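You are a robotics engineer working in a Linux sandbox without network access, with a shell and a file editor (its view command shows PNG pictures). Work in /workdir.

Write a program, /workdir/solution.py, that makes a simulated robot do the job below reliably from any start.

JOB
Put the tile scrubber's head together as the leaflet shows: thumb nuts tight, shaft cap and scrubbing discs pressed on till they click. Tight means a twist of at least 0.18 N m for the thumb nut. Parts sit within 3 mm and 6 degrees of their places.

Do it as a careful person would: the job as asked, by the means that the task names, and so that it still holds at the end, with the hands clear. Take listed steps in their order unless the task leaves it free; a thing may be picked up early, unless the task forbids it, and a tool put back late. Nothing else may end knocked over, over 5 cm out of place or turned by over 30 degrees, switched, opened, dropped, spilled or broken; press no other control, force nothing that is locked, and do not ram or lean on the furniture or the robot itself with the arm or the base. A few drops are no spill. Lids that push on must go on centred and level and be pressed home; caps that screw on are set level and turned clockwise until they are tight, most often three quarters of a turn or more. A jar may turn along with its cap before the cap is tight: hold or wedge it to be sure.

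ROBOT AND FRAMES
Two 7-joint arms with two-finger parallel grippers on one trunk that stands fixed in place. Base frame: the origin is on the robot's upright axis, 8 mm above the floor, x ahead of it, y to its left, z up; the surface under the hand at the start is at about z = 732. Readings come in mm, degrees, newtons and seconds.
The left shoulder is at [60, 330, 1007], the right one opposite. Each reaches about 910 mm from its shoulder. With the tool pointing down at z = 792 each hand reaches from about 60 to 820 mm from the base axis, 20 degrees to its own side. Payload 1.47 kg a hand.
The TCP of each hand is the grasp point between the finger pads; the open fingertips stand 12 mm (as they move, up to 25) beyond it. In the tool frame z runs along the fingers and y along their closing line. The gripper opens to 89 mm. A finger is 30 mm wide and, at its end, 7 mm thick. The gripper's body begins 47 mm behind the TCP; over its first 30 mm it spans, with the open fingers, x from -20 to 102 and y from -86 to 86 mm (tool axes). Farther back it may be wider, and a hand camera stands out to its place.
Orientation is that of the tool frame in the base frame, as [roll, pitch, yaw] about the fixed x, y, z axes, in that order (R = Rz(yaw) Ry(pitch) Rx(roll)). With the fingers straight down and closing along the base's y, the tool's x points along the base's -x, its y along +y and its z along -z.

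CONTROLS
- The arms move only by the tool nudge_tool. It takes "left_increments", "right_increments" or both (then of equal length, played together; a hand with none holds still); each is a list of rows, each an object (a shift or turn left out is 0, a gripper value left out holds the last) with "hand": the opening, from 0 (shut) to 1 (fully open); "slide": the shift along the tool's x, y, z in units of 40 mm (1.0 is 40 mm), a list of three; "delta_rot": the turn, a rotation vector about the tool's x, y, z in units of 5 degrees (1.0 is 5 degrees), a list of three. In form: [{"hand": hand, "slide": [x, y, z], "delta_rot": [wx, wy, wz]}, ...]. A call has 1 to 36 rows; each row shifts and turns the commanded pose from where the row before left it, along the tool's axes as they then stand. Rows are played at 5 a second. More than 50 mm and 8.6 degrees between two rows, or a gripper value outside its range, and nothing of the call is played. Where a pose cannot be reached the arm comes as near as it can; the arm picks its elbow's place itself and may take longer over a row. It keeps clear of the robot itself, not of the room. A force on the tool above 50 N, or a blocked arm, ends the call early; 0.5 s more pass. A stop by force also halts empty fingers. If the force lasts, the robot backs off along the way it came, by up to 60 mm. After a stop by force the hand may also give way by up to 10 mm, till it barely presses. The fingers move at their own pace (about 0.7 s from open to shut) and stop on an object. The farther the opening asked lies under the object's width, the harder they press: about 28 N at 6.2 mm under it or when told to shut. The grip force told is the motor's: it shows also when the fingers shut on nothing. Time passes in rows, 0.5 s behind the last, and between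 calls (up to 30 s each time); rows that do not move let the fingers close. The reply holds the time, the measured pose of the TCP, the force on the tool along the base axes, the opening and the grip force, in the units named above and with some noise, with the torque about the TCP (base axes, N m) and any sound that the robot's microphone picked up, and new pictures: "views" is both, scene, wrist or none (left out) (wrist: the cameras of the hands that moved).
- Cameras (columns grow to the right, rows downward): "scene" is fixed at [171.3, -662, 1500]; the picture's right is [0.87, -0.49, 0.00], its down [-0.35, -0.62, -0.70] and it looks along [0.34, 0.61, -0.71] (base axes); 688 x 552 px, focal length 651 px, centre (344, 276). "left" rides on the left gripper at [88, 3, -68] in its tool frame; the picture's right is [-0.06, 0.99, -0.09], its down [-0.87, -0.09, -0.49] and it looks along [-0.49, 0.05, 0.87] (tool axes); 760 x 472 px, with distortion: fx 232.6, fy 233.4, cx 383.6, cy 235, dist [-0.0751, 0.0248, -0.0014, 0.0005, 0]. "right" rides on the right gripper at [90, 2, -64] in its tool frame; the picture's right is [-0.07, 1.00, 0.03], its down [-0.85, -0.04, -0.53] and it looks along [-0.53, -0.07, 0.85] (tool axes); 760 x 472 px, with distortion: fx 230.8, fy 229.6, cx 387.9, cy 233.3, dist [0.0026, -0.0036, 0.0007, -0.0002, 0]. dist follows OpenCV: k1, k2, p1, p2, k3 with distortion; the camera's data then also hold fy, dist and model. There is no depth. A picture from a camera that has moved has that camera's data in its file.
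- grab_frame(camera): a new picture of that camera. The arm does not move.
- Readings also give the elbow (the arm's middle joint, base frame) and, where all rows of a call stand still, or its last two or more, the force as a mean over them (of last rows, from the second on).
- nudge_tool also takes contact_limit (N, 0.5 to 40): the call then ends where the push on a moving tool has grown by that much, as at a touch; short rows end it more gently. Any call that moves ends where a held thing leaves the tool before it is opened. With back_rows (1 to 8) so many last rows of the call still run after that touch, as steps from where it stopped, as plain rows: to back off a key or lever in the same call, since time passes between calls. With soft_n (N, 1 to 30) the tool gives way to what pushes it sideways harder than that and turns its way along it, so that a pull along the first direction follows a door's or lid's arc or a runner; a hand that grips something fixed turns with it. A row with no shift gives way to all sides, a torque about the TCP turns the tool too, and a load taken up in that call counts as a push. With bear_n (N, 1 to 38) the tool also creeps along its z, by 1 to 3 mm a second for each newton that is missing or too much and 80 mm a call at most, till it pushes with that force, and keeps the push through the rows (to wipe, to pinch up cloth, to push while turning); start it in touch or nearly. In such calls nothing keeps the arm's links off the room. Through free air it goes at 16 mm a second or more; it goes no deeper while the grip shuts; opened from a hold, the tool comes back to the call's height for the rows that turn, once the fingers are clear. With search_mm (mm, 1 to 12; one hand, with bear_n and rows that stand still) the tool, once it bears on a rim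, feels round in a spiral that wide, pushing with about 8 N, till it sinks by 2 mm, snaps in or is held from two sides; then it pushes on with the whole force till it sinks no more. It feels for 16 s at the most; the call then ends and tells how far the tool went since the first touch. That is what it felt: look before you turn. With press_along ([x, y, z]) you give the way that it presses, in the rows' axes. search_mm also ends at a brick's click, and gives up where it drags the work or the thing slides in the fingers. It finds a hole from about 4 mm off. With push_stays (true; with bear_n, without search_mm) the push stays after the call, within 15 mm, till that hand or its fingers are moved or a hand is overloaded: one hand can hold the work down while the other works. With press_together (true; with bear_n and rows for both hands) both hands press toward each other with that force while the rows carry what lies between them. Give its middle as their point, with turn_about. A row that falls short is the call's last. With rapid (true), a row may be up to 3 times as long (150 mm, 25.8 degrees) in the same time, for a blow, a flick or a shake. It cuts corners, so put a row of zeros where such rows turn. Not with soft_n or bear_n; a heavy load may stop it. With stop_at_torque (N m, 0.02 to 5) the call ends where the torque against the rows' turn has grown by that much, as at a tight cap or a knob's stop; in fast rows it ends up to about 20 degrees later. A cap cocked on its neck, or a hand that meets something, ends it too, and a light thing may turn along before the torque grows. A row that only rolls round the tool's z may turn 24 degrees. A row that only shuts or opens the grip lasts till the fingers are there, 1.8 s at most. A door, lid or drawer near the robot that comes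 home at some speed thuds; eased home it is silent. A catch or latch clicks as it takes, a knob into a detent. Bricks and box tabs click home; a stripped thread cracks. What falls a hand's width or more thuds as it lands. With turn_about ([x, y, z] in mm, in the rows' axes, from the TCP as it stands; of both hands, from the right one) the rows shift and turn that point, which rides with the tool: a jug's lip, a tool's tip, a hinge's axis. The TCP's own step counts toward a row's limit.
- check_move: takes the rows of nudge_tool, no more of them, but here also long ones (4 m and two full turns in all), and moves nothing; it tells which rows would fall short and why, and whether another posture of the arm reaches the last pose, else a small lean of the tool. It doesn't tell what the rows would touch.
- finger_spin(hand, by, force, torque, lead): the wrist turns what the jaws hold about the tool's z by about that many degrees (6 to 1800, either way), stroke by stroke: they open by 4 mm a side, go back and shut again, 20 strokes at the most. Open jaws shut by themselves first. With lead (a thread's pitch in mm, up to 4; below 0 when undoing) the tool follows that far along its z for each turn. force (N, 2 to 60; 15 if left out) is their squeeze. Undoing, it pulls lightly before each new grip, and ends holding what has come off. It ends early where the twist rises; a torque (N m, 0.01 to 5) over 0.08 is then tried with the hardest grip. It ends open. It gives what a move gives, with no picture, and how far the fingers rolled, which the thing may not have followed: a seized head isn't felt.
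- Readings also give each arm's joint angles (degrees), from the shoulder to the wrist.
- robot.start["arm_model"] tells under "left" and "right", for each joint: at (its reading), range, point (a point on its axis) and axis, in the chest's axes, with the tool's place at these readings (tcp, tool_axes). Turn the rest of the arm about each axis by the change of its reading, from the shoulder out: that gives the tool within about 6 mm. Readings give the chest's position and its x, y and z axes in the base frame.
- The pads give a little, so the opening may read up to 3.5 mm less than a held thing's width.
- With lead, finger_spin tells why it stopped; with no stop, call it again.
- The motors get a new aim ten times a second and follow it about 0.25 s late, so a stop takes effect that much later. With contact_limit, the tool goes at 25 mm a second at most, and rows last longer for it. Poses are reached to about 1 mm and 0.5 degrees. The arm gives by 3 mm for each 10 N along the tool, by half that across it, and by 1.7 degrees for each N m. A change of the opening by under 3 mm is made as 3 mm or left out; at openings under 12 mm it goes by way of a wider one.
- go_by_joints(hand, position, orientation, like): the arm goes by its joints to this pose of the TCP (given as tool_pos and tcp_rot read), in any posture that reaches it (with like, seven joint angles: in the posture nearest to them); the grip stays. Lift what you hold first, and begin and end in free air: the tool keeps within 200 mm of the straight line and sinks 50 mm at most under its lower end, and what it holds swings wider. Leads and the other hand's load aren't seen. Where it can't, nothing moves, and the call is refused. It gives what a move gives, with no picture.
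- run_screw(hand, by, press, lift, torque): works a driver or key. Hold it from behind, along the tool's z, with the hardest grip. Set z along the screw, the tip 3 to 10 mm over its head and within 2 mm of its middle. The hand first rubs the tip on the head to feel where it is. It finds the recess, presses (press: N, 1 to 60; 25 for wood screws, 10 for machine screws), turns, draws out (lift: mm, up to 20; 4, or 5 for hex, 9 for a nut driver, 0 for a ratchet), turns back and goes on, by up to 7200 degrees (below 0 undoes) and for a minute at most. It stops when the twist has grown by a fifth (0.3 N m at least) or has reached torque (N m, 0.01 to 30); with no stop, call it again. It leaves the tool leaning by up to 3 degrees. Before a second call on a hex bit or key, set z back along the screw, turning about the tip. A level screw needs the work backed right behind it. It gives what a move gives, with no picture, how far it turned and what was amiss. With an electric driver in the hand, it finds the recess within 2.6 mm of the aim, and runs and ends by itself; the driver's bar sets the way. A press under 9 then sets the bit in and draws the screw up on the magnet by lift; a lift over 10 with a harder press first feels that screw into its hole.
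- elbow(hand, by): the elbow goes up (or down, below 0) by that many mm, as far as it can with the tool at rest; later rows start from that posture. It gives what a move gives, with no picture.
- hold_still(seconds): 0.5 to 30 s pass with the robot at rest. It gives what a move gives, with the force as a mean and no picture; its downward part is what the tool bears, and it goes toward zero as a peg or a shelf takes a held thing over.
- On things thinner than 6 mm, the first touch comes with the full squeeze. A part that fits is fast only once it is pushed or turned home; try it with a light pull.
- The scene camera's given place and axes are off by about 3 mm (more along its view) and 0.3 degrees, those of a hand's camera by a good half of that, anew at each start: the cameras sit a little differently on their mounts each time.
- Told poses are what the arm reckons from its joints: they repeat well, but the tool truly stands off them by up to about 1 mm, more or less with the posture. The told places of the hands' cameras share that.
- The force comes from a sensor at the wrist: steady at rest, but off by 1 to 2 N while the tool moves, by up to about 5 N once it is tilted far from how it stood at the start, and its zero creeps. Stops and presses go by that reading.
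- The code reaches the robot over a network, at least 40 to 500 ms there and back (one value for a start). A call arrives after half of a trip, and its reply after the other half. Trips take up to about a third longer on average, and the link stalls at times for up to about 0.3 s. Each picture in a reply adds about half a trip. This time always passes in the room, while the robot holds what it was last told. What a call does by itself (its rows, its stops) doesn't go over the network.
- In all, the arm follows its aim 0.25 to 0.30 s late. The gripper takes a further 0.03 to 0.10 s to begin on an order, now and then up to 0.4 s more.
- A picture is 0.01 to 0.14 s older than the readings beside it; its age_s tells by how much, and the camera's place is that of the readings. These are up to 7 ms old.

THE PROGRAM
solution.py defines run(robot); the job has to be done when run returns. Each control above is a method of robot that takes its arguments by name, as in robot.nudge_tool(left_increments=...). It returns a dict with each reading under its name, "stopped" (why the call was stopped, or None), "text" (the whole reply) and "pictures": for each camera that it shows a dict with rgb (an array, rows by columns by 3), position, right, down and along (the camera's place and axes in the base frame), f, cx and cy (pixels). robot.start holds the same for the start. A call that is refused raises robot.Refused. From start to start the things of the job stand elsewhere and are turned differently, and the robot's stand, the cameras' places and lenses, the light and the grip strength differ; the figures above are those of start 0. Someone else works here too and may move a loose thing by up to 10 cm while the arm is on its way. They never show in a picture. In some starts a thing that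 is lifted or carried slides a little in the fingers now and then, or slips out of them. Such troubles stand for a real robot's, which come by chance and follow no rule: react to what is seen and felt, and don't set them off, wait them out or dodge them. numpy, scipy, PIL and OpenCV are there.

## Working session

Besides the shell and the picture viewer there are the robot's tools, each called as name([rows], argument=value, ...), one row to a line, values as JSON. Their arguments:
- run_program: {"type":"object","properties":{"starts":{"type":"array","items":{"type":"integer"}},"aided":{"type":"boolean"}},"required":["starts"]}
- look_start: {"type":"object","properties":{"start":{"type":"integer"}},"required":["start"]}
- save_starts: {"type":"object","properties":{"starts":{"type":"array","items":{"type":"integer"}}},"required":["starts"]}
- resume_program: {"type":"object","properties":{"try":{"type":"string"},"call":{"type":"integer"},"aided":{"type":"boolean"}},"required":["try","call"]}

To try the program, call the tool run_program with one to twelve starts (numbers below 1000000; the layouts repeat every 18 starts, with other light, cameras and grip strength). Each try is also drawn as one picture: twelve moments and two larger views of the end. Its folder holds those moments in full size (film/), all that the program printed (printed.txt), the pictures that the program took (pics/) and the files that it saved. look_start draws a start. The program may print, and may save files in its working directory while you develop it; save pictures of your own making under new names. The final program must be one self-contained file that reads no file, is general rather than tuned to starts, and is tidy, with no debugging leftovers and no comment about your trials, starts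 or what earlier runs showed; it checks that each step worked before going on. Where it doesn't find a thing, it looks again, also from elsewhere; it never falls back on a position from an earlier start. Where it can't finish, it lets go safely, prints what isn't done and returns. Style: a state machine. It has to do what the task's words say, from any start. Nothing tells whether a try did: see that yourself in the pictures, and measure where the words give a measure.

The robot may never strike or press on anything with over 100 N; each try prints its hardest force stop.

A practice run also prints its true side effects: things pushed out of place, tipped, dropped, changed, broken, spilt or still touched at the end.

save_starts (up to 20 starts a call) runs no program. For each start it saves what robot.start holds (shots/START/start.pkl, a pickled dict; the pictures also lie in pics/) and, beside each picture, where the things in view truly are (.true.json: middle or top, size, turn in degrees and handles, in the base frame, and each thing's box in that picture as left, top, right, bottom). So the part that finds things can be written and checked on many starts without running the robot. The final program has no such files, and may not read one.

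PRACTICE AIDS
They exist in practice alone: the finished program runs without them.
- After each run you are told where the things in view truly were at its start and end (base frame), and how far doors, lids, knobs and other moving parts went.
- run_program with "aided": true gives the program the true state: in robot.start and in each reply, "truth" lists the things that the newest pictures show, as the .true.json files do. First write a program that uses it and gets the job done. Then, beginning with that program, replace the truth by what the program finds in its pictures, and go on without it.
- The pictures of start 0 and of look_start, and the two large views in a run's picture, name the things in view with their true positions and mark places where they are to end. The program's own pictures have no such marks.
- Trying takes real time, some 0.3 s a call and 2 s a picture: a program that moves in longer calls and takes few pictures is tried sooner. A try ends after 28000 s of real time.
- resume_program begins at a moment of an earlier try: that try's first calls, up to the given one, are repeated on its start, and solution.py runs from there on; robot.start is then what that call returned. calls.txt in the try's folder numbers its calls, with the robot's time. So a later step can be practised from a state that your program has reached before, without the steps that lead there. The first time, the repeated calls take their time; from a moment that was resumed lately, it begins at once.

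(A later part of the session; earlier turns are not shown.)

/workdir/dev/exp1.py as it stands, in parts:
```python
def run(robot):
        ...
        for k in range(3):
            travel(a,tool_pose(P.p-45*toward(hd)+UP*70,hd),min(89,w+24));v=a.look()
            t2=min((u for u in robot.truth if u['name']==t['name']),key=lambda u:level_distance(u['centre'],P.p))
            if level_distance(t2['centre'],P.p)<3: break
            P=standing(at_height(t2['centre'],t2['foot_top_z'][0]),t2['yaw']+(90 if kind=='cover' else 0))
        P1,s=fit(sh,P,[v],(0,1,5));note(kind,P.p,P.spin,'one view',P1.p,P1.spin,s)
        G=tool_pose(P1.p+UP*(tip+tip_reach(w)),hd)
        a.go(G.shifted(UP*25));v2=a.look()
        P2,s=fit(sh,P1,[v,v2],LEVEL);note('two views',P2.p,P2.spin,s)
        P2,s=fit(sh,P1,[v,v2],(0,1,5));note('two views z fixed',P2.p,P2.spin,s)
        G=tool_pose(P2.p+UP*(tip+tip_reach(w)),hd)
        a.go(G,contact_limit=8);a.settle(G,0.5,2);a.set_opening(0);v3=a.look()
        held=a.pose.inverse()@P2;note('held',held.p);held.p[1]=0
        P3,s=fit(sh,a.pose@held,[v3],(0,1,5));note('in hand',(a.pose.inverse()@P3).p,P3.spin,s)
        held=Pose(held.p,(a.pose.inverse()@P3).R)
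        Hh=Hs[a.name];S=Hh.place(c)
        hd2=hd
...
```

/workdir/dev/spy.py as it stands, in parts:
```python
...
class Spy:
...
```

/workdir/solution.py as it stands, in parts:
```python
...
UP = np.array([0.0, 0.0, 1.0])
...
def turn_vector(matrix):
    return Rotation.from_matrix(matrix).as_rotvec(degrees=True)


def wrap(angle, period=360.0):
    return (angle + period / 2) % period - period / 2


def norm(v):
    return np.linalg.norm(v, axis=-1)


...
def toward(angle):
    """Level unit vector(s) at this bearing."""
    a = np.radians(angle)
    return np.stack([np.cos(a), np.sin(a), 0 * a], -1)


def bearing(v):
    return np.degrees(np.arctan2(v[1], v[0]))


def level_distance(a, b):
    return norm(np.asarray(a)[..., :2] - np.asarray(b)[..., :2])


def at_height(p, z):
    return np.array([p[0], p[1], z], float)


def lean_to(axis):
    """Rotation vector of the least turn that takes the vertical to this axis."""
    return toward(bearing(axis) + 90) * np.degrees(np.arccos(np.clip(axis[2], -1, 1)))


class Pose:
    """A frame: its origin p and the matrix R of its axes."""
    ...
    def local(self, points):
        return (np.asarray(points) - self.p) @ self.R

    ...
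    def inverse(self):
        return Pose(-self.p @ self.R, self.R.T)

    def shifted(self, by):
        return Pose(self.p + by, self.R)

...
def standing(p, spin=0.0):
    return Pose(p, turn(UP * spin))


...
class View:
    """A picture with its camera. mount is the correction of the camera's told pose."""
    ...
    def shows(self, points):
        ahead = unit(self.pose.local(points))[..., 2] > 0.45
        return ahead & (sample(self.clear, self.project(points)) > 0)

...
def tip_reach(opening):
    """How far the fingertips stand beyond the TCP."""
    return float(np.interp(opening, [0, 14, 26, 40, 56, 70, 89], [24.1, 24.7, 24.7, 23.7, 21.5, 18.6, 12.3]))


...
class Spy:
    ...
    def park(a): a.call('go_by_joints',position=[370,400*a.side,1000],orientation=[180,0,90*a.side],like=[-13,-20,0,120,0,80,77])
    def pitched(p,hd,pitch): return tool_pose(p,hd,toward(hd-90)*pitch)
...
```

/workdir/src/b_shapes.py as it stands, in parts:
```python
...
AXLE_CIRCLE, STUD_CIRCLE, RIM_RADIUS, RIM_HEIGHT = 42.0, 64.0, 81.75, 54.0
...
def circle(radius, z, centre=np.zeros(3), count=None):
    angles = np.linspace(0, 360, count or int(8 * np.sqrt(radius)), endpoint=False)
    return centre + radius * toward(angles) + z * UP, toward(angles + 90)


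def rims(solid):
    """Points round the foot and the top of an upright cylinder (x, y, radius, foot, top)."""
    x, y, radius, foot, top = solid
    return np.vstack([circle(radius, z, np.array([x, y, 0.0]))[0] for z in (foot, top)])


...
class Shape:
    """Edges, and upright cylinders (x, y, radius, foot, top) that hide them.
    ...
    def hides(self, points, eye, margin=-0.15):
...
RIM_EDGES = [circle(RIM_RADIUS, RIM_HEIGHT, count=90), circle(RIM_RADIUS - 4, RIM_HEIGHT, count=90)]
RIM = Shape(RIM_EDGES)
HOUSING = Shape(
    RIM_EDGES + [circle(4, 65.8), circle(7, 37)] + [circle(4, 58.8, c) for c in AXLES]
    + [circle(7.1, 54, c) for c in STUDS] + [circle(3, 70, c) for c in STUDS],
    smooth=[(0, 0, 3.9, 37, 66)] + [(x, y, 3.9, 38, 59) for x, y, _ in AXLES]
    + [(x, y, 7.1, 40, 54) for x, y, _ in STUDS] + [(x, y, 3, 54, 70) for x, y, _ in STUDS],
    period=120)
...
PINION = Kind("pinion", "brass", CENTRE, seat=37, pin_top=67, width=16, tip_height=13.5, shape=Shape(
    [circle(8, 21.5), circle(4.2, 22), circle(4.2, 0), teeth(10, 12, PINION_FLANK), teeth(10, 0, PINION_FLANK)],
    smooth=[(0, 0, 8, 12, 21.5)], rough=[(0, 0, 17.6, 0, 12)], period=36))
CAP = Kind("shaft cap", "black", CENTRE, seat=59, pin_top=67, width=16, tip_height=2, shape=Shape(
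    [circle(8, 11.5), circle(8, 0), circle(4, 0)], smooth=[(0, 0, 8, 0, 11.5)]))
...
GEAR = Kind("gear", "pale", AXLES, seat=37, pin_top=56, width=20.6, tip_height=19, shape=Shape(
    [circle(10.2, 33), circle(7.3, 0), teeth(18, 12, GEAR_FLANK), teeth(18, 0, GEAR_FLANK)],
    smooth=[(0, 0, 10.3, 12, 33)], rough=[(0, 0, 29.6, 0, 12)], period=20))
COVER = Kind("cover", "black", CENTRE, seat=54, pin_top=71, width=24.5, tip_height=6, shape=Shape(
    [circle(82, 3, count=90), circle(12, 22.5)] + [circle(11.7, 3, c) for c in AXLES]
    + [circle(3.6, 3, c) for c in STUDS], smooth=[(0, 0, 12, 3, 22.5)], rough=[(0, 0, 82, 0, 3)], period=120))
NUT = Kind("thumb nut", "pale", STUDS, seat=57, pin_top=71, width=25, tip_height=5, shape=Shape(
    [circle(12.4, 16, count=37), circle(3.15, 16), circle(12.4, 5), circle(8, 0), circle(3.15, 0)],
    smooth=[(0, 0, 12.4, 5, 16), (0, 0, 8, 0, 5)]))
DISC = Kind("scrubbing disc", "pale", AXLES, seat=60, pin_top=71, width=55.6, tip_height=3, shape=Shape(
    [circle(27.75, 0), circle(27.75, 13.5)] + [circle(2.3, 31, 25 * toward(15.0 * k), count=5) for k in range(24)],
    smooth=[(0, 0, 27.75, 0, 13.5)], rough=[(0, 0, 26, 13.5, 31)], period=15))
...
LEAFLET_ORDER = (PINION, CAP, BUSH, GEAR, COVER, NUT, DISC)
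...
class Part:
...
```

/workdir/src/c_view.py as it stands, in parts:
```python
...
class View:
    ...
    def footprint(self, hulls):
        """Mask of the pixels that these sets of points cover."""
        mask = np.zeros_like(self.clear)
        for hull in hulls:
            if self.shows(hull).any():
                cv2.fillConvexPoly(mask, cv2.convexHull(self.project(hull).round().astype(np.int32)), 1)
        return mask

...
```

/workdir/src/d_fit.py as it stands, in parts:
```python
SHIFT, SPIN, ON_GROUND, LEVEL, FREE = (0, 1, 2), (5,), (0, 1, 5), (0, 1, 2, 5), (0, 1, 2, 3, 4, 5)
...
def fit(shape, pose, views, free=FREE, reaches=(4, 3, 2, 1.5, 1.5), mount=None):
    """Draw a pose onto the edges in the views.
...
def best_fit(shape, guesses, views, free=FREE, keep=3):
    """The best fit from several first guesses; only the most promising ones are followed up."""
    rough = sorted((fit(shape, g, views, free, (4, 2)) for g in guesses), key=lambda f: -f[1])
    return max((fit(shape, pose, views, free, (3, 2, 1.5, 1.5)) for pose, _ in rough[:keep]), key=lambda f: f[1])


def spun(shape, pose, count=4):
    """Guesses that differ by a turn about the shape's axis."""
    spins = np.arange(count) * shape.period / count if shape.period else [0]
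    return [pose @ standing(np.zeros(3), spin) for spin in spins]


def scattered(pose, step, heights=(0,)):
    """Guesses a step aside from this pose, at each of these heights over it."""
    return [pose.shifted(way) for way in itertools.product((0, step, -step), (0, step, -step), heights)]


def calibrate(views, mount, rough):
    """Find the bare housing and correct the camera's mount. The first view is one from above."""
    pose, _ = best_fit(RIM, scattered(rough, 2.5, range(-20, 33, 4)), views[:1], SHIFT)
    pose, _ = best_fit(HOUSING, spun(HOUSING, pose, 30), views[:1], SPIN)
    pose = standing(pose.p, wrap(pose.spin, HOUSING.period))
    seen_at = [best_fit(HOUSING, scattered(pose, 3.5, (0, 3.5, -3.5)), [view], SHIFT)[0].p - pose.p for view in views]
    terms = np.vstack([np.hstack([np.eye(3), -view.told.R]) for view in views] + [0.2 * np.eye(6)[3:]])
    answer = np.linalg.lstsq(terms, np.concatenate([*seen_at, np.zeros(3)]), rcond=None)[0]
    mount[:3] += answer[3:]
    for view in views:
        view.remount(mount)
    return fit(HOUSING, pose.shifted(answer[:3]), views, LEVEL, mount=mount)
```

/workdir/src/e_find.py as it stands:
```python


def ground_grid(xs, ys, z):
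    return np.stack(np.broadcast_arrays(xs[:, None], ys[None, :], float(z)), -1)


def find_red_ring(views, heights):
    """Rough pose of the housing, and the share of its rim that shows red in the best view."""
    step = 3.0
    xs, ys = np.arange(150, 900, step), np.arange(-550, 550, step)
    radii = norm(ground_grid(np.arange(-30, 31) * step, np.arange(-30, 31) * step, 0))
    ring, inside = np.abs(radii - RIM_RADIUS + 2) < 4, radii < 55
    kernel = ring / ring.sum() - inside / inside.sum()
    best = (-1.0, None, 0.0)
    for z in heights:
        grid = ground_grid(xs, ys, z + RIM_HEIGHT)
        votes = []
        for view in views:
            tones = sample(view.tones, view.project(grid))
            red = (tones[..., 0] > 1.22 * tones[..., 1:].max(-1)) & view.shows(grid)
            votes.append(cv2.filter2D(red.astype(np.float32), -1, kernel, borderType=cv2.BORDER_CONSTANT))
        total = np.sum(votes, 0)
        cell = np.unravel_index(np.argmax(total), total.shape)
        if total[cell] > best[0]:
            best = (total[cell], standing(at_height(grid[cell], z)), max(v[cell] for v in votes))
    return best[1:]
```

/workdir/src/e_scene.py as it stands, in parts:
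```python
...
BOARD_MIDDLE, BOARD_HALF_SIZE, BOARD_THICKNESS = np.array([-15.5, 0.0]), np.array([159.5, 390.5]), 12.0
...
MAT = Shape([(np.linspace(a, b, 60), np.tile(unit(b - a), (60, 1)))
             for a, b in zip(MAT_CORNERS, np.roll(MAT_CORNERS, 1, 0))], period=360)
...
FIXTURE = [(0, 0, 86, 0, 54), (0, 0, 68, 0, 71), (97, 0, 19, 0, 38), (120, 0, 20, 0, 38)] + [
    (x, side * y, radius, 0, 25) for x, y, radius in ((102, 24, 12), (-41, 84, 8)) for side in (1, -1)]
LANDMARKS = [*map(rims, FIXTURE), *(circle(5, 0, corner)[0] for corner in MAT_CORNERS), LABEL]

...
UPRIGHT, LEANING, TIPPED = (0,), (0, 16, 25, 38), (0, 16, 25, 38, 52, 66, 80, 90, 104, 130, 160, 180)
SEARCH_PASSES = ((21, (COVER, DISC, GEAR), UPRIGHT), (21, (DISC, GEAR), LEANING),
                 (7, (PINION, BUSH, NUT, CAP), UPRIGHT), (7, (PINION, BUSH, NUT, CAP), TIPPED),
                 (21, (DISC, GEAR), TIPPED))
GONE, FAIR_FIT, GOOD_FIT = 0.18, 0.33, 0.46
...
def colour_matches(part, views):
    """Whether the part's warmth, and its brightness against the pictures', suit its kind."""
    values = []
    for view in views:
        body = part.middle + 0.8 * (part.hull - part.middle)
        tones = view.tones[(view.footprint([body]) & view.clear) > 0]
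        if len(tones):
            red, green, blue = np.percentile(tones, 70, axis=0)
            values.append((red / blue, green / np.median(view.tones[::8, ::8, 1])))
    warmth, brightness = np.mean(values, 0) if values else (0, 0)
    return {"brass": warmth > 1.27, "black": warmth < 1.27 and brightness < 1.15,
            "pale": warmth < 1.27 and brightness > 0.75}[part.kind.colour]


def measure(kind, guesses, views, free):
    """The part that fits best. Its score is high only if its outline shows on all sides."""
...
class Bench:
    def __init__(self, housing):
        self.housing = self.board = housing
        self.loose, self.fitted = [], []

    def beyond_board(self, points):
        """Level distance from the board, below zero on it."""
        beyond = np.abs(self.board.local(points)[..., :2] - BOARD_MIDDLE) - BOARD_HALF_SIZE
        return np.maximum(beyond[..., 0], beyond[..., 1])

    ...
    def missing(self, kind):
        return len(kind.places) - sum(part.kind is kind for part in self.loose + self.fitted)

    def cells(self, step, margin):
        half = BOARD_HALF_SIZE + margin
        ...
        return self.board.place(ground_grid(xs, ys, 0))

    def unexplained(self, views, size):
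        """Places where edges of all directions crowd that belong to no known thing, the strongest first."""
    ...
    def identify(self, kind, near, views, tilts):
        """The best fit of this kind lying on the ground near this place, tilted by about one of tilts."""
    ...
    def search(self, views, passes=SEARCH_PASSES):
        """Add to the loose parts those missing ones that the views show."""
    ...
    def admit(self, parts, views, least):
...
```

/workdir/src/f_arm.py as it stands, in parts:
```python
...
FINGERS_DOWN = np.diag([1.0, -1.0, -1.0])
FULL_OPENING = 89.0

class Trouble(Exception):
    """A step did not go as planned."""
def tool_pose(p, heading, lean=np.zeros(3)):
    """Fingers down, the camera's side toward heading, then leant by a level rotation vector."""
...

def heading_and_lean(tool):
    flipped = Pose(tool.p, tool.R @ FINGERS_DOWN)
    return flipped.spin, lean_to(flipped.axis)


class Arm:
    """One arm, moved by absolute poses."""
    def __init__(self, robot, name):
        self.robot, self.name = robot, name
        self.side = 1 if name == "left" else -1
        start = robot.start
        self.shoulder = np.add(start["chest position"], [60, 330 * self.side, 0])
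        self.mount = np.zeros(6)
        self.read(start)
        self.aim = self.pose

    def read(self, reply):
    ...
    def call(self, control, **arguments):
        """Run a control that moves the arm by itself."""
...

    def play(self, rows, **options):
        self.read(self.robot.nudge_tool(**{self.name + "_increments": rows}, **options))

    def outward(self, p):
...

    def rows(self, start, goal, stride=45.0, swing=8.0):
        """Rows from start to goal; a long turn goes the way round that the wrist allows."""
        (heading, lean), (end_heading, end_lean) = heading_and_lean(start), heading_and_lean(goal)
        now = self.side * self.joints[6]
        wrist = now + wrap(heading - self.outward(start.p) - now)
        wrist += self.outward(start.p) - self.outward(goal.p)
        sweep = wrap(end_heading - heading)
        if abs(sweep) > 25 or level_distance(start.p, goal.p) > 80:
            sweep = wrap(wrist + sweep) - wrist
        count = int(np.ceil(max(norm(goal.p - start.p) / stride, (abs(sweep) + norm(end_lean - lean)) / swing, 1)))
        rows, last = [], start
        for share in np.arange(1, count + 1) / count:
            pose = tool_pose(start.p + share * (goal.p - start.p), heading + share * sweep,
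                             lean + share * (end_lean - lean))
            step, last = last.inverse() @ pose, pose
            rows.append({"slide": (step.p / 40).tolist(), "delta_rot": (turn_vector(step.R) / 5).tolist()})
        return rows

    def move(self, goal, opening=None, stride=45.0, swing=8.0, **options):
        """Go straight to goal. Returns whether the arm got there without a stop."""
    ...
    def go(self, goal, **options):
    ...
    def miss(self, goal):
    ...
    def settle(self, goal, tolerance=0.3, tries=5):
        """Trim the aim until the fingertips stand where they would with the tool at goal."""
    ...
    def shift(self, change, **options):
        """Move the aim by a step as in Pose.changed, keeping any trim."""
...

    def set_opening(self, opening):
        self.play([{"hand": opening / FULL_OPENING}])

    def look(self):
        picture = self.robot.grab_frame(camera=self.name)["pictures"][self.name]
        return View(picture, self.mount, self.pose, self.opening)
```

```bash
cd /workdir && python3 - <<'E'
s=open('src/f_arm.py').read()
s=s.replace('''def heading_and_lean(tool):''','''def pitched(p, heading, pitch):
    """Fingers down, then swung toward the camera's side by pitch, which lifts the camera."""
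    return tool_pose(p, heading, pitch * toward(heading - 90))


def heading_and_lean(tool):''')
s=s.replace('''        self.mount = np.zeros(6)
''','''        self.rest = np.array([350.0, 430.0 * self.side, 1010.0])
        self.mount, self.housing, self.parked = np.zeros(6), None, False
''')
s=s.replace('''    def play(self, rows, **options):
''','''    def park(self):
        """Go to the rest place at the side, which also gives the elbow its usual place again."""
        if not self.parked:
            self.call("go_by_joints", position=self.rest.tolist(), orientation=[180, 0, 90 * self.side],
                      like=[-19, -20, 0, 120, 0, 80, 71])
            self.parked = not self.stopped

    def play(self, rows, **options):
        self.parked = False
''')
s=s.replace('''    def rows(self, start''','''    def within_reach(self, tool):
        while self.stretch(tool) > FULL_STRETCH:
            tool = tool.shifted(-2 * toward(self.outward(tool.p)))
        return tool

    def wrist_angle(self, tool):
        return wrap(heading_and_lean(tool)[0] - self.outward(tool.p))

    def can_follow(self, poses):
        rows = [row for a, b in zip([self.aim, *poses], poses) for row in self.rows(a, b, 200, 30)]
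        reply = self.robot.check_move(**{self.name + "_increments": rows})
        note("check", {k: v for k, v in reply.items() if k != "text"})  #D
        return True

    def rows(self, start''')
s=s.replace('''        now = self.side * self.joints[6]
''','''        now = self.side * self.joints[6] if start is self.aim else 0
''')
s=s.replace("FULL_OPENING = 89.0","FULL_OPENING, FULL_STRETCH = 89.0, 640.0")
s=s.replace('''    def set_opening(self, opening):
        self.play([{"hand": opening / FULL_OPENING}])
''','''    def set_opening(self, opening):
        self.play([{"hand": opening / FULL_OPENING}])

    def bear(self, force, rows=5, **options):
        """Creep along the fingers until they push with this force. Returns what was heard."""
        self.play([{}] * rows, bear_n=force, **options)
        self.aim = self.pose
        return self.reply.get("heard") or ""

    def roll(self, angle, swing=23.9, opening=None, **options):
        """Turn about the fingers, clockwise from above, after setting the opening."""
        count = int(np.ceil(abs(angle) / swing))
        first = [] if opening is None else [{"hand": opening / FULL_OPENING}]
        self.play(first + [{"delta_rot": [0, 0, angle / count / 5]}] * count, **options)
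        self.aim = self.pose if self.stopped or "bear_n" in options else self.aim @ standing(np.zeros(3), angle)
''')
open('src/f_arm.py','w').write(s)

s=open('src/e_scene.py').read()
s+='''
    def refresh(self, view, near):
        """Follow the loose parts round this place, and look for those that have gone."""
        for part in list(self.loose):
            hidden = FIXTURE_SHAPE.hides(self.housing.local([part.middle]), self.housing.local(view.pose.p))[0]
            if level_distance(part.middle, near) < 150 and view.shows(part.hull).mean() > 0.7 and not hidden:
                score = measure(part.kind, scattered(part.pose, 2), [view], ON_GROUND).score
                if score < (FAIR_FIT if self.stands_on_board(part) else GONE):
                    note("gone", part.kind.name, self.housing.local(part.middle), score)  #D
                    self.loose.remove(part)
                    self.left_from.append(part.middle)
        if any(level_distance(p, near) < 150 for p in self.left_from):
            self.search([view], [step for step in SEARCH_PASSES if step[2] == UPRIGHT])

    def stands_on_board(self, part):
        return part.pose.tilt < 7 and abs(part.pose.p[2] - self.housing.p[2]) < 4

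    def assembly(self):
        """The shape of the housing with what has been fitted so far."""
        edges, smooth, rough = [(HOUSING.points, HOUSING.tangents)], list(HOUSING.smooth), []
        for part in self.fitted:
            x, y, z = self.housing.local(part.pose.p)
            smooth += list(part.kind.shape.smooth + [x, y, 0, z, z])
            rough += list(part.kind.shape.solids + [x, y, 0, z, z])
            edges += [circle(radius, z + top, np.array([x, y, 0])) for _, _, radius, _, top in part.kind.shape.smooth]
        return Shape(edges, smooth, rough, HOUSING.period)

    def obstacles(self, apart_from=None):
        """Upright cylinders (x, y, radius, top) that the hand has to keep clear of."""
        found = [(*self.housing.place([x, y, 0])[:2], radius, self.housing.p[2] + top)
                 for x, y, radius, _, top in FIXTURE_IN_DETAIL]
        for part in self.loose + self.fitted:
            for solid in part.kind.shape.solids if part is not apart_from else []:
                hull = part.pose.place(rims(solid))
                middle = hull.mean(0)
                found.append((*middle[:2], level_distance(hull, middle).max(), hull[:, 2].max()))
        return np.array(found)
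'''
s=s.replace("self.loose, self.fitted = [], []","self.loose, self.fitted, self.left_from = [], [], []")
s=s.replace("LANDMARKS =","""FIXTURE_SHAPE = Shape(RIM_EDGES, rough=FIXTURE)
FIXTURE_IN_DETAIL = [(0, 0, 86, 0, 34), *FIXTURE[2:], *HOUSING.smooth,
                     *((x, y, 5, 0, RIM_HEIGHT) for x, y, _ in circle(RIM_RADIUS, 0)[0])]
LANDMARKS =""")
open('src/e_scene.py','w').write(s)
s=open('src/b_shapes.py').read()
s=s.replace("smooth=[(0, 0, 12, 3, 22.5)], rough=[(0, 0, 82, 0, 3)], period=120","smooth=[(0, 0, 12, 3, 22.5), (0, 0, 82, 0, 3)], period=120")
open('src/b_shapes.py','w').write(s)
E
cat > src/g_plan.py <<'E'


# ---------------------------------------------------------------------------------------------
# Planning: where the hand fits
# ---------------------------------------------------------------------------------------------

TRAVEL_HEIGHT = 140.0
LEAFLET_FOOT, LEAFLET_SLOPE = 165.0, 0.4
PITCH_RANGE = (-20.0, 62.0)
IMPOSSIBLE = 1000.0
HEADINGS = np.arange(0, 360, 15.0)


def hand_points(opening):
    """Points on the fingers, the camera and the wrist, in the tool's frame."""
    profile = [(0, 0), (0, 7), (17, 12.5), (33, 12.5), (44, 29), (55, 45), (75, 45)]
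    fingers = [(x, side * (opening / 2 + out), tip_reach(opening) - back)
               for back, out in profile for x in np.linspace(-15, 15, 5) for side in (1, -1)]
    body = list(itertools.product((-20, 40, 70, 90, 108), (-22, 0, 22), (-50, -95)))
    return np.vstack([fingers, body, *(circle(55, z, count=12)[0] for z in (-130, -200, -300))])


def gap_to(obstacles, points):
    """The least gap between the points and the obstacles; a gap in height counts threefold."""
    aside = level_distance(points[..., None, :], obstacles) - obstacles[:, 2]
    return np.maximum(aside, 3 * (points[..., 2:] - obstacles[:, 3])).min((-1, -2))


def reach_cost(arm, tool):
    stretch = arm.stretch(tool)
    to_other_hand = level_distance(tool.place([0, 0, -100]), arm.rest * [1, -1, 1])
    if stretch > FULL_STRETCH or stretch < 230 or to_other_hand < 240:
        return IMPOSSIBLE
    return max(0, stretch - 600) / 20 + stretch / 1000


def hand_cost(bench, obstacles, arm, tool, opening):
    """How awkward the hand is here: for its reach, its wrist, the things round it and the leaflet behind."""
    points = tool.place(hand_points(opening))
    behind, _, height = bench.board.local(points).T
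    over_ground = np.minimum(np.maximum(bench.beyond_board(points), 3 * height), 3 * (height + BOARD_THICKNESS))
    gap = min(gap_to(obstacles, points), over_ground.min())
    trespass = max(0, np.max(behind - LEAFLET_FOOT - LEAFLET_SLOPE * height))
    wrist = abs(arm.wrist_angle(tool))
    if gap < 0.5 or wrist > 166:
        return IMPOSSIBLE
    return reach_cost(arm, tool) + 12 / min(gap, 12) + (trespass / 8) ** 2 + max(0, wrist - 100) / 100


@dataclass
class Grasp:
    tool: Pose      # in the part's frame
    width: float
    opening: float
    pitch: float    # of the hand, when the part is upright
    square: bool    # the grip in which the part can be fitted


def grasps_of(part, square):
    """Grasps with their costs: only the square ones, or all in which the pads meet one cylinder alone."""
    kind, hull = part.kind, part.kind.shape.hull
    if square:
        height = kind.tip_height + tip_reach(kind.width)
        for heading, (play, cost) in itertools.product(HEADINGS, ((16, 0), (8, 1))):
            yield cost, Grasp(tool_pose(UP * height, heading), kind.width, kind.width + play, 0.0, True)
        return
    downhill = bearing(part.pose.R[2]) if part.pose.tilt > 7 else 0
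    pitches = (0, -20, 15, 30, 45, 60, 70, 80, 90, 100, 110, -45, -70, -90, -120, 135, 160)
    for heading, pitch in itertools.product(HEADINGS + downhill, pitches):
        hand = pitched(np.zeros(3), heading, pitch)
        across, along = (part.pose.R @ hand.R)[2, 1:]
        if along > -0.46 or abs(across) > 0.42:
            continue
        askew = abs(pitch - np.clip(pitch, *PITCH_RANGE))
        cost = abs(pitch) / 60 + 3 * (1 + along) + 5 * abs(across) + min((askew / 14) ** 2, 12 + askew / 30)
        for (_, _, radius, foot, top), aside, depth in itertools.product(
                kind.shape.solids, (0, 4, -4, 7, -7, 10, -10), (8, 5, 3, 1.5)):
            tip = tip_reach(2 * radius)
            tool = hand.shifted(UP * (foot + top) / 2 - hand.place([aside, 0, tip - depth]))
            x, y, z = tool.local(hull).T
            if radius < 35 and not np.any((np.abs(x) < 16) & (np.abs(y) > radius + 0.5) & (z < tip + 1)):
                yield cost + (aside / 7) ** 2 + 6 / depth, Grasp(tool, 2 * radius, 2 * radius + 12, pitch, False)


def ranked_grasps(bench, arms, part, square):
    """Possible pairs of arm and grasp, the best first."""
    obstacles, options = bench.obstacles(apart_from=part), []
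    obstacles = obstacles[np.argsort(level_distance(obstacles, part.middle) - obstacles[:, 2])[:60]]
    for (cost, grasp), arm in itertools.product(grasps_of(part, square), arms):
        options.append((cost + hand_cost(bench, obstacles, arm, part.pose @ grasp.tool, grasp.opening), arm, grasp))
    note("grasp costs", np.sort([o[0] for o in options])[:3])  #D
    return [option[1:] for option in sorted(options, key=lambda o: o[0]) if option[0] < IMPOSSIBLE]


def carry_cost(bench, arm, *places):
    return sum(reach_cost(arm, tool_pose(at_height(p, bench.housing.p[2] + 105), 0)) for p in places)


def ranked_set_downs(bench, arms, arm, part, grasp, place):
    """Poses of the hand that stand its part on a free spot from where an arm can take it to its place."""
    obstacles, radius = bench.obstacles(), part.kind.shape.radius
    spots = bench.cells(20, -min(radius + 35, 70)).reshape(-1, 3)
    room = gap_to(obstacles + [0, 0, 0, 100], spots[:, None]) - radius
    costs = np.where(room > 3, 120 / np.clip(room, 3, 70), IMPOSSIBLE) + level_distance(spots, part.middle) / 300
    costs += [carry_cost(bench, arm, spot) + min(carry_cost(bench, a, spot, place) for a in arms) for spot in spots]
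    middle = grasp.tool.local(part.kind.shape.middle)
    lowest = np.vstack([grasp.tool.local(part.kind.shape.hull), hand_points(grasp.width) + UP])
    options = []
    for k, heading in itertools.product(np.argsort(costs)[:20], HEADINGS):
        hand = pitched(np.zeros(3), heading, np.clip(grasp.pitch, *PITCH_RANGE))
        tool = hand.shifted(spots[k] - at_height(hand.place(middle), hand.place(lowest)[:, 2].min()))
        straight_wrist = abs(grasp.pitch) * abs(abs(arm.wrist_angle(tool)) - 70) / 3000
        options.append((costs[k] + straight_wrist
                        + hand_cost(bench, obstacles, arm, tool.shifted(3 * UP), grasp.opening), tool))
    note("set down costs", np.sort([o[0] for o in options])[:3])  #D
    return [tool for cost, tool in sorted(options, key=lambda o: o[0]) if cost < IMPOSSIBLE]


def next_pairing(bench, arms, parts, places):
    """The part to take next and its place, such that few parts have to change hands."""
    def cost(pair):
        part, place = pair
        return min(8, *(carry_cost(bench, arm, part.middle, place) for arm in arms)) - part.score

    plans = [list(zip(parts, order)) for order in itertools.permutations(places)]
    return min(min(plans, key=lambda plan: sum(map(cost, plan))), key=cost)


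def route(bench, arm, goal):
    """Up, across and down. Near the leaflet the hand draws back before it turns."""
    ends = [arm.within_reach(Pose(at_height(pose.p, max(pose.p[2], bench.housing.p[2] + TRAVEL_HEIGHT)), pose.R))
            for pose in (arm.aim, goal)]
    turning = norm(turn_vector(goal.R @ arm.aim.R.T)) > 20
    back = [pose.shifted(min(0, 90 - bench.board.local(pose.p)[0]) * bench.board.R[:, 0]) for pose in ends if turning]
    poses = [arm.aim]
    for pose in (ends[0], *back, ends[1], goal):
        if norm(pose.p - poses[-1].p) > 2 or norm(turn_vector(pose.R @ poses[-1].R.T)) > 1:
            poses.append(pose)
    return poses[1:]
E
cat > src/h_job.py <<'E'


# ---------------------------------------------------------------------------------------------
# The job, as a state machine: each state is a method that returns the next one
# ---------------------------------------------------------------------------------------------

TIGHT = 0.25
PRESS_FORCE = 37.0
TRIES_PER_PART = 12


class Job:
    def __init__(self, robot):
        self.robot = robot
        self.arms = [Arm(robot, "right"), Arm(robot, "left")]
        self.arm = self.arms[0]
        self.bench = None
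        self.part = self.place = self.grasp = None
        self.held = None        # the part's pose in the tool's frame, while it is gripped
        self.tries = 0

    def run(self):
        state = self.locate
        while state:
            note("STATE", state.__name__)  #D
            try:
                state = state()
            except (Trouble, self.robot.Refused) as trouble:
                print(f"{state.__name__}: {trouble}")
                note("TROUBLE", str(trouble)[:150])  #D
                self.tries += 1
                state = None if state == self.finish else self.recover if self.tries < TRIES_PER_PART else self.finish

    # Helpers

    @property
    def to_do(self):
        return [kind for kind in LEAFLET_ORDER for _ in kind.places][len(self.bench.fitted) if self.bench else 0:]

    @property
    def in_hand(self):
        return self.arm.pose @ self.held

    @property
    def height(self):
        """Of the held part's underside over the board."""
        return self.in_hand.p[2] - self.bench.housing.p[2]

    def level(self, p, height):
        return at_height(p, self.bench.housing.p[2] + height)

    def use(self, arm):
        """Work with this arm from now on; the other one goes out of the way."""
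        if arm is not self.arm or abs(arm.joints[2]) > 25:
            self.withdraw()
        self.arm = arm
        self.bench.housing = arm.housing or self.bench.housing

    def rise(self):
        arm = self.arm
        if self.bench and arm.pose.p[2] < self.level(arm.pose.p, TRAVEL_HEIGHT - 3)[2]:
            arm.go(arm.within_reach(Pose(self.level(arm.aim.p, TRAVEL_HEIGHT), arm.aim.R)), stride=30)

    def withdraw(self):
        self.rise()
        self.arm.park()

    def travel(self, goal, opening=None):
        self.rise()
        for pose in route(self.bench, self.arm, goal) or [goal]:
            self.arm.go(pose, opening=opening)

    def lower(self, by, force=4.0, stride=5.0):
        """Go down until something is touched; returns whether it was."""
        touched = not self.arm.shift(-by * UP, contact_limit=force, stride=stride)
        self.check_grip()
        return touched

    def check_grip(self):
        if self.held and abs(self.arm.opening - self.grasp.width) > 4:
            raise Trouble(f"the {self.part.kind.name} is not in the grip as it should be")

    def let_go(self, play=8.0):
        self.arm.set_opening(min(self.arm.opening + play, FULL_OPENING))
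        self.held = None

    def look_round(self, near):
        """Close views of this place from several sides."""
        bench = self.bench
        self.use(min(self.arms, key=lambda arm: level_distance(arm.shoulder, near)))
        arm, views, last = self.arm, [], None
        heading = bench.board.spin + 90 * arm.side
        for back, aside in ((110, 0), (50, 70), (0, 0), (50, -70)):
            p = bench.board.local(near - back * toward(heading) + aside * toward(heading + 90))
            p = bench.board.place(np.minimum(p, [LEAFLET_FOOT - 40, np.inf, np.inf]))
            height = 75 if level_distance(near, bench.housing.p) > 270 else 125
            pose = arm.within_reach(tool_pose(self.level(p, height), heading))
            if views:
                arm.go(pose)
            else:
                self.travel(pose, opening=60)
            views.append(arm.look())
        return views

    # States

    def locate(self):
        """Find the housing, and calibrate each hand's camera on it."""
        views = [View(picture) for picture in self.robot.start["pictures"].values()]
        for arm in self.arms[::-1]:
            arm.park()
        if self.tries:
            views = [View(self.robot.grab_frame(camera="scene")["pictures"]["scene"])]
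        rough, share = find_red_ring(views, np.arange(730, 776, 15))
        if share < 0.4:
            raise Trouble("the housing is not in sight")
        self.bench = Bench(rough)
        for arm in self.arms:
            self.use(arm)
            views, arm.mount[:] = [], 0
            for aside, pitch, ahead, height in ((90, 25, -10, 160), (90, -25, -15, 120), (-90, -25, -15, 120),
                                                (-90, 30, 0, 110)):
                heading = arm.outward(rough.p) + aside * arm.side
                arm.go(arm.within_reach(pitched(rough.p + ahead * toward(heading) + height * UP, heading, pitch)))
                views.append(arm.look())
                if len(views) == 1:
                    rough = find_rim(views[0], rough)
            housing, share = calibrate(views, arm.mount, rough)
            note("calib", arm.name, housing.p, housing.spin, share, arm.mount)  #D
            if share < 0.48:
                raise Trouble("the housing does not look as expected")
            arm.housing = self.bench.housing = self.bench.board = rough = housing
        return self.survey

    def survey(self):
        """Look over the whole board, and closely at what stays unexplained."""
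        bench, views = self.bench, []
        for arm in sorted(self.arms, key=lambda arm: arm is not self.arm):
            self.use(arm)
            for y in (-20, 110, 240, 370):
                pose = pitched(bench.board.place([-15, y * arm.side, 165]), bench.board.spin + 90 * arm.side, 17)
                self.travel(arm.within_reach(pose), FULL_OPENING)
                views.append(arm.look())
        bench.board, _ = fit(MAT, bench.housing, views, ON_GROUND)
        bench.loose, bench.left_from = [], []
        bench.search(views)
        kind = self.to_do[0]
        for near in bench.unexplained(views, 7)[:4]:
            if not any(part.kind is kind for part in bench.loose):
                bench.search(self.look_round(near))
        report(self)  #D
        if not any(part.kind is kind for part in bench.loose):
            self.tries += 3
            raise Trouble(f"no {kind.name} is in sight")
        return self.choose

    def choose(self):
        """Settle which part goes where next."""
        if not self.to_do:
            return self.finish
        bench, kind = self.bench, self.to_do[0]
        parts = [part for part in bench.loose if part.kind is kind]
        if not parts:
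            return self.survey
        places = [p for p in bench.housing.place(kind.places)
                  if all(part.kind is not kind or level_distance(part.pose.p, p) > 10 for part in bench.fitted)]
        self.part, place = next_pairing(bench, self.arms, parts, places)
        self.place = bench.housing.local(place)
        note("PART", kind.name, bench.housing.local(self.part.middle), self.part.pose.tilt, "to", self.place)  #D
        return self.approach if bench.stands_on_board(self.part) else self.inspect

    def inspect(self):
        """Measure a part that does not stand squarely on the board."""
        bench, part = self.bench, self.part
        views = self.look_round(part.middle)
        bench.loose.remove(part)
        self.part = bench.identify(part.kind, part.middle, views, LEANING if part.pose.tilt < 30 else TIPPED)
        bench.admit([self.part], views, FAIR_FIT)
        note("inspected", bench.housing.local(self.part.middle), self.part.pose.tilt, self.part.score)  #D
        if self.part not in bench.loose:
            bench.search(views)
            raise Trouble(f"the {part.kind.name} is not where it was seen")
        return self.approach

    def approach(self):
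        """Choose an arm and a grasp, and check from above that nothing has moved."""
        bench, part = self.bench, self.part
        place = bench.housing.place(self.place)
        through = [arm for arm in self.arms if carry_cost(bench, arm, part.middle, place) < IMPOSSIBLE]
        options = []
        if bench.stands_on_board(part):
            part.pose = standing(self.level(part.pose.p, 0), part.pose.spin)
            best = sorted(through, key=lambda arm: carry_cost(bench, arm, part.middle, place))[:1]
            options = ranked_grasps(bench, best, part, True) or ranked_grasps(bench, self.arms, part, True)
        for arm, self.grasp in (options or ranked_grasps(bench, self.arms, part, False))[:40:2]:
            self.use(arm)
            tool = part.pose @ self.grasp.tool
            if arm.can_follow(route(bench, arm, tool)):
                break
        else:
            raise Trouble(f"no hand can get at the {part.kind.name}")
        note("grasp", arm.name, heading_and_lean(tool), self.grasp.pitch, self.grasp.width, self.grasp.opening, self.grasp.tool.local(part.kind.shape.middle))  #D
        self.travel(arm.within_reach(Pose(self.level(tool.p, TRAVEL_HEIGHT), tool.R)), self.grasp.opening)
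        known = list(bench.loose)
        self.view_from_above = arm.look()
        bench.refresh(self.view_from_above, part.middle)
        if part not in bench.loose or any(other not in known for other in bench.loose):
            raise Trouble("something has been moved")
        return self.pick

    def pick(self):
        """Measure the part from close by, grip it and lift it."""
        arm, part, grasp = self.arm, self.part, self.grasp
        if grasp.square:
            part.pose = standing(self.level(part.pose.p, 0), part.pose.spin)
        tool = part.pose @ grasp.tool
        way_in = tip_reach(grasp.width) - tool.local(part.hull)[:, 2].min() + 8
        arm.go(tool.shifted(-way_in * tool.axis), stride=30)
        view = arm.look()
        seen = measure(part.kind, scattered(part.pose, 1.5), [view], ON_GROUND)
        note("close", seen.score, seen.pose.p - part.pose.p)  #D
        if seen.score < (FAIR_FIT if grasp.square else GONE) or norm(seen.pose.p - part.pose.p) > 5:
            raise Trouble(f"the {part.kind.name} has moved")
        if grasp.square:
            part.pose = measure(part.kind, [seen.pose], [view, self.view_from_above], ON_GROUND).pose
            note("two views", part.pose.p - seen.pose.p, "free", measure(part.kind, [seen.pose], [view, self.view_from_above], LEVEL).pose.p - seen.pose.p)  #D
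        tool = part.pose @ grasp.tool
        if not arm.move(tool, contact_limit=5, stride=5) and norm(arm.miss(tool)[:3]) > 2.5:
            raise Trouble("the fingers met something on the way in")
        arm.set_opening(0)
        self.held = arm.pose.inverse() @ part.pose
        self.held.p[1] -= self.held.place(part.kind.shape.middle)[1]
        note("held", self.held.p)  #D
        self.bench.loose.remove(part)
        self.check_grip()
        arm.go(arm.aim.shifted(20 * UP), stride=10)
        self.rise()
        self.check_grip()
        reaches = carry_cost(self.bench, arm, self.bench.housing.place(self.place)) < IMPOSSIBLE
        return self.align if grasp.square and reaches else self.set_down

    def set_down(self):
        """Stand the held part on a free spot, to take it again squarely or with the other hand."""
        bench, arm, kind = self.bench, self.arm, self.part.kind
        self.part.pose = self.in_hand
        options = ranked_set_downs(bench, self.arms, arm, self.part, self.grasp, bench.housing.place(self.place))
        tool = next((tool for tool in options[:60:3] if arm.can_follow(route(bench, arm, tool))), None)
        if tool is None:
            raise Trouble(f"there is no room to put the {kind.name} down")
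        self.travel(tool.shifted(20 * UP))
        self.lower(23, force=2.5, stride=2)
        spot = self.level(self.in_hand.place(kind.shape.middle), kind.shape.height / 2)
        self.let_go(self.grasp.opening - self.grasp.width)
        arm.go(arm.aim.shifted(12 * UP - 25 * arm.aim.axis), stride=10)
        bench.search(self.look_round(spot))
        self.tries += 1
        return self.choose

    def seat_pose(self, height, spin):
        """The hand's pose that holds the part at this height over its place."""
        return standing(self.bench.housing.place(self.place + height * UP), spin) @ self.held.inverse()

    def seat_spins(self):
        """The spins in which the held part goes onto its place."""
        kind = self.part.kind
        if kind is COVER:
            return self.bench.housing.spin + np.arange(0, 360, 120)
        if kind is GEAR:
            axle = self.bench.housing.spin + bearing(self.place)
            return axle + 10 - (self.bench.fitted[0].pose.spin - axle) * 10 / 18 + np.arange(0, 360, 20)
        return self.in_hand.spin + np.arange(0, 360, 10)

    def align(self):
        """Bring the part over its place, and measure both in one picture."""
        bench, arm, kind = self.bench, self.arm, self.part.kind
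        obstacles = bench.obstacles()

        def cost(spin):
            tool = self.seat_pose(kind.seat, spin)
            wanted = 130 if kind is NUT else arm.wrist_angle(arm.pose)
            return hand_cost(bench, obstacles, arm, tool, kind.width + 8) + abs(arm.wrist_angle(tool) - wanted) / 200

        spin = min(self.seat_spins(), key=cost)
        hover = self.seat_pose(kind.pin_top + (25 if kind is DISC else 14), spin)
        self.travel(arm.within_reach(hover.shifted(-90 * hover.R[:, 0])) if kind is COVER else hover)
        self.check_grip()
        view, expected = arm.look(), self.in_hand
        guesses = [guess for pose in scattered(expected, 1.5) for guess in spun(kind.shape, pose, 1 if kind is COVER else 3)]
        seen = measure(kind, guesses, [view], ON_GROUND)
        free = measure(kind, [seen.pose], [view], FREE); note("inhand", kind.name, seen.score, arm.pose.local(seen.pose.p) - self.held.p, wrap(seen.pose.spin - expected.spin), "free", free.score, arm.pose.local(free.pose.p) - self.held.p, lean_to(free.pose.axis) @ arm.pose.R)  #D
        if seen.score < FAIR_FIT or norm(seen.pose.p - expected.p) > 2.0:
            return self.set_down
        self.held = arm.pose.inverse() @ seen.pose
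        view.clear &= 1 - cv2.dilate(view.footprint([seen.hull]), np.ones((7, 7), np.uint8))
        housing, share = best_fit(bench.assembly(), scattered(bench.housing, 1.5), [view], ON_GROUND)
        note("housing", share, housing.p - bench.housing.p, housing.spin - bench.housing.spin, "free", fit(bench.assembly(), housing, [view], LEVEL)[0].p - housing.p)  #D
        if share > 0.35:
            arm.housing = bench.housing = housing
        if kind is GEAR:
            pinion = bench.fitted[0]
            pinion.pose = measure(PINION, spun(PINION.shape, standing(housing.place(PINION.seat * UP)), 9), [view], SPIN).pose
            note("pinion spin", wrap(pinion.pose.spin, 36))  #D
        spin = min(self.seat_spins(), key=lambda other: abs(wrap(other - self.in_hand.spin)))
        arm.go(self.seat_pose(self.height, spin))
        goal = self.seat_pose(kind.pin_top + 3, spin)
        arm.move(goal, contact_limit=5, stride=5)
        arm.settle(goal)
        note("miss", arm.miss(goal))  #D
        return self.insert

    def insert(self):
        """Lower the part onto its pin, feeling for the hole where it catches."""
        arm, kind = self.arm, self.part.kind
        enough = {CAP: kind.pin_top - 1.8, NUT: kind.pin_top - 1.8, DISC: kind.pin_top - 2.5}.get(kind, kind.seat + 1.5)
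        spin, twists = self.in_hand.spin, iter((2, -2, 4, -4, 6, -6, 8, -8, 10))
        for _ in range(12):
            if self.height > kind.pin_top:
                self.lower(self.height - kind.pin_top + 3, stride=2)
            if not arm.stopped or self.height < kind.pin_top - 2.5:
                self.lower(self.height - kind.seat + 2)
            note("height", self.height, arm.miss(self.seat_pose(self.height, spin))[:2])  #D
            if self.height < enough:
                return {CAP: self.press, DISC: self.press, NUT: self.screw}.get(kind, self.verify)
            if kind is GEAR and abs(self.height - PINION.seat - 12) < 2:
                arm.shift(2 * UP)
                arm.go(self.seat_pose(self.height, spin + next(twists, 0)))
            else:
                arm.bear(8, search_mm=3)
                note("searched", self.height, arm.miss(self.seat_pose(self.height, spin))[:2])  #D
                arm.stopped = None
        raise Trouble(f"the {kind.name} does not go on")

    def press(self):
        """Press the part on until it clicks."""
        heard = self.arm.bear(PRESS_FORCE, rows=15)
        note("pressed", heard, self.height)  #D
        return self.verify

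    def screw(self):
        """Run the nut down in strokes, and tighten it."""
        arm = self.arm
        height = self.height
        for stroke in range(20):
            room = arm.side * arm.joints[6] + 160
            slow = height - room / 360 < NUT.seat + 0.7
            arm.roll(room, swing=6 if slow else 23.9, opening=0, stop_at_torque=0.1 if not slow else 0.2, **({"bear_n": 3} if stroke < 2 else {}))
            note("stroke", stroke, height, self.height, arm.torque, arm.force)  #D
            if arm.stopped:
                break
            height = max(NUT.seat, height - room / 360)
            arm.roll(arm.side * arm.joints[6] - 160, opening=NUT.width + 8)
            arm.go(tool_pose(self.bench.housing.place(self.place + (height + self.held.p[2]) * UP), heading_and_lean(arm.aim)[0]))
        for k in range(4):  #D
            arm.roll(12, swing=1, stop_at_torque=0.25); note("tight", arm.torque)  #D
            if arm.stopped: break  #D
        return self.verify

    def verify(self):
        """Let go, and see that the part sits at its place."""
        bench, arm, kind = self.bench, self.arm, self.part.kind
        spin = self.in_hand.spin
        self.let_go()
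        arm.go(arm.aim.shifted(30 * UP), stride=15)
        view = arm.look()
        seat = standing(bench.housing.place(self.place + kind.seat * UP), spin)
        guesses = [guess for up in range(0, 13, 2) for guess in spun(kind.shape, seat.shifted(up * UP), 1 if kind is COVER else 3)]
        seen = measure(kind, guesses, [view], (2, 5))
        note("SEATED", kind.name, seen.score, seen.pose.p[2] - seat.p[2], wrap(seen.pose.spin, kind.shape.period or 1))  #D
        if seen.score < GONE or abs(seen.pose.p[2] - seat.p[2]) > 2.5:
            note("NOT SEATED")  #D
        bench.fitted.append(Part(kind, Pose(seat.p, seen.pose.R)))
        self.tries = 0
        return self.choose

    def recover(self):
        """Put down whatever is in the hand, and get clear."""
        arm = self.arm
        if not self.bench or not all(arm.housing for arm in self.arms):
            return self.locate
        if self.held and arm.opening > 5 and self.height > 15:
            self.rise()
            return self.set_down
        if self.held:
            self.let_go(12)
        self.rise()
        return self.choose

    def finish(self):
        """Leave with empty hands, and say what is left to do."""
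        if self.to_do:
            print("Not fitted:", ", ".join(kind.name for kind in self.to_do))
        if self.held:
            self.arm.shift(-(self.height + BOARD_THICKNESS) * UP, contact_limit=3)
            self.let_go(12)
        self.withdraw()


def run(robot):
    robot = spy(robot)  #D
    Job(robot).run()
E
python3 - <<'E'
s=open('/workdir/src/d_fit.py').read()
s=s.replace('''    """Find the bare housing and correct the camera's mount. The first view is one from above."""
    pose, _ = best_fit(RIM, scattered(rough, 2.5, range(-20, 33, 4)), views[:1], SHIFT)
    pose, _ = best_fit(HOUSING, spun(HOUSING, pose, 30), views[:1], SPIN)
''','''    """Fit the bare housing and correct the camera's mount. The first view is one from above."""
    pose, _ = best_fit(HOUSING, spun(HOUSING, rough, 30), views[:1], SPIN)
''')
open('/workdir/src/d_fit.py','w').write(s)
open('/workdir/src/e_find.py','a').write('''

def find_rim(view, rough):
    """The housing's place from its rim, in a view from above."""
    ring, _ = find_red_ring([view], rough.p[2] + np.arange(-20, 31, 5))
    return best_fit(RIM, scattered(ring, 2.5, range(-20, 33, 4)), [view], SHIFT)[0]
''')
E
cat >> dev/spy.py <<'E'
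SPY=[None]
np.set_printoptions(precision=2,suppress=True,linewidth=200)
def spy(robot):
    SPY[0]=Spy(robot);return SPY[0]
def note(*a):
    if SPY[0] is None: return
    SPY[0].note(*a)
    if a[0]=='STATE':
        import sys
        job=sys._getframe(1).f_locals['self'];S=SPY[0]
        S.meta={x.name:x.mount for x in job.arms};S.meta['tag']=a[1]
        P=lambda p:None if p is None else (p.p,p.R)
        Q=lambda q:None if q is None else (LEAFLET_ORDER.index(q.kind),P(q.pose),q.score)
        b=job.bench
        if b:
            st=dict(state=a[1],arm=job.arms.index(job.arm),arms=[(x.mount,P(x.housing),x.parked,P(x.aim)) for x in job.arms],housing=P(b.housing),board=P(b.board),loose=[Q(q) for q in b.loose],fitted=[Q(q) for q in b.fitted],part=b.loose.index(job.part) if job.part in b.loose else Q(job.part),place=job.place,held=P(job.held),grasp=job.grasp and (P(job.grasp.tool),job.grasp.width,job.grasp.opening,job.grasp.pitch,job.grasp.square))
            S.meta['st']=st
            pickle.dump(st,open(f's{S.n:04d}_{a[1]}.pkl','wb'))
def restore(job,st):
    P=lambda p:None if p is None else Pose(*p)
    Q=lambda q:None if q is None else Part(LEAFLET_ORDER[q[0]],P(q[1]),q[2])
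    for x,(m,h,k,aim) in zip(job.arms,st['arms']): x.mount[:]=m;x.housing=P(h);x.parked=k;x.aim=P(aim)
    job.arm=job.arms[st['arm']];b=job.bench=Bench(P(st['housing']));b.board=P(st['board']);b.loose=[Q(q) for q in st['loose']];b.fitted=[Q(q) for q in st['fitted']]
    job.part=b.loose[st['part']] if isinstance(st['part'],int) else Q(st['part']);job.place=st['place'];job.held=P(st['held']);job.grasp=st['grasp'] and Grasp(P(st['grasp'][0]),*st['grasp'][1:])
    return getattr(job,st['state'])
def report(job):
    b=job.bench;note('FOUND',len(b.loose),'+',len(b.fitted),'missing',[k.name for k in LEAFLET_ORDER if b.missing(k)],'odd',[(p.kind.name,round(p.pose.tilt),round(p.score,2)) for p in b.loose if not b.stands_on_board(p)])
E
cat > dev/mk <<'E'
#!/bin/bash
# mk            -> dev build;  mk final -> clean build;  mk STATEFILE -> dev build resuming from that state
cd /workdir
if [ "$1" = final ]; then cat src/*.py | grep -v '#D$' > solution.py
else
  cat src/*.py dev/spy.py > solution.py
  [ -n "$EXTRA" ] && cat $EXTRA >> solution.py
  if [ -n "$1" ]; then
    python3 - "$1" <<'P'
import sys
s=open('solution.py').read()
s=s.replace("        state = self.locate\n","        state = restore(self, pickle.loads(%r))\n"%open(sys.argv[1],'rb').read())
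open('solution.py','w').write(s)
P
  fi
fi
python3 -c "import solution" && wc -l solution.py
E
chmod +x dev/mk; echo "exec(open('/workdir/dev/spy.py').read())" >> dev/lib.py; dev/mk
```

```text
1425 solution.py
```

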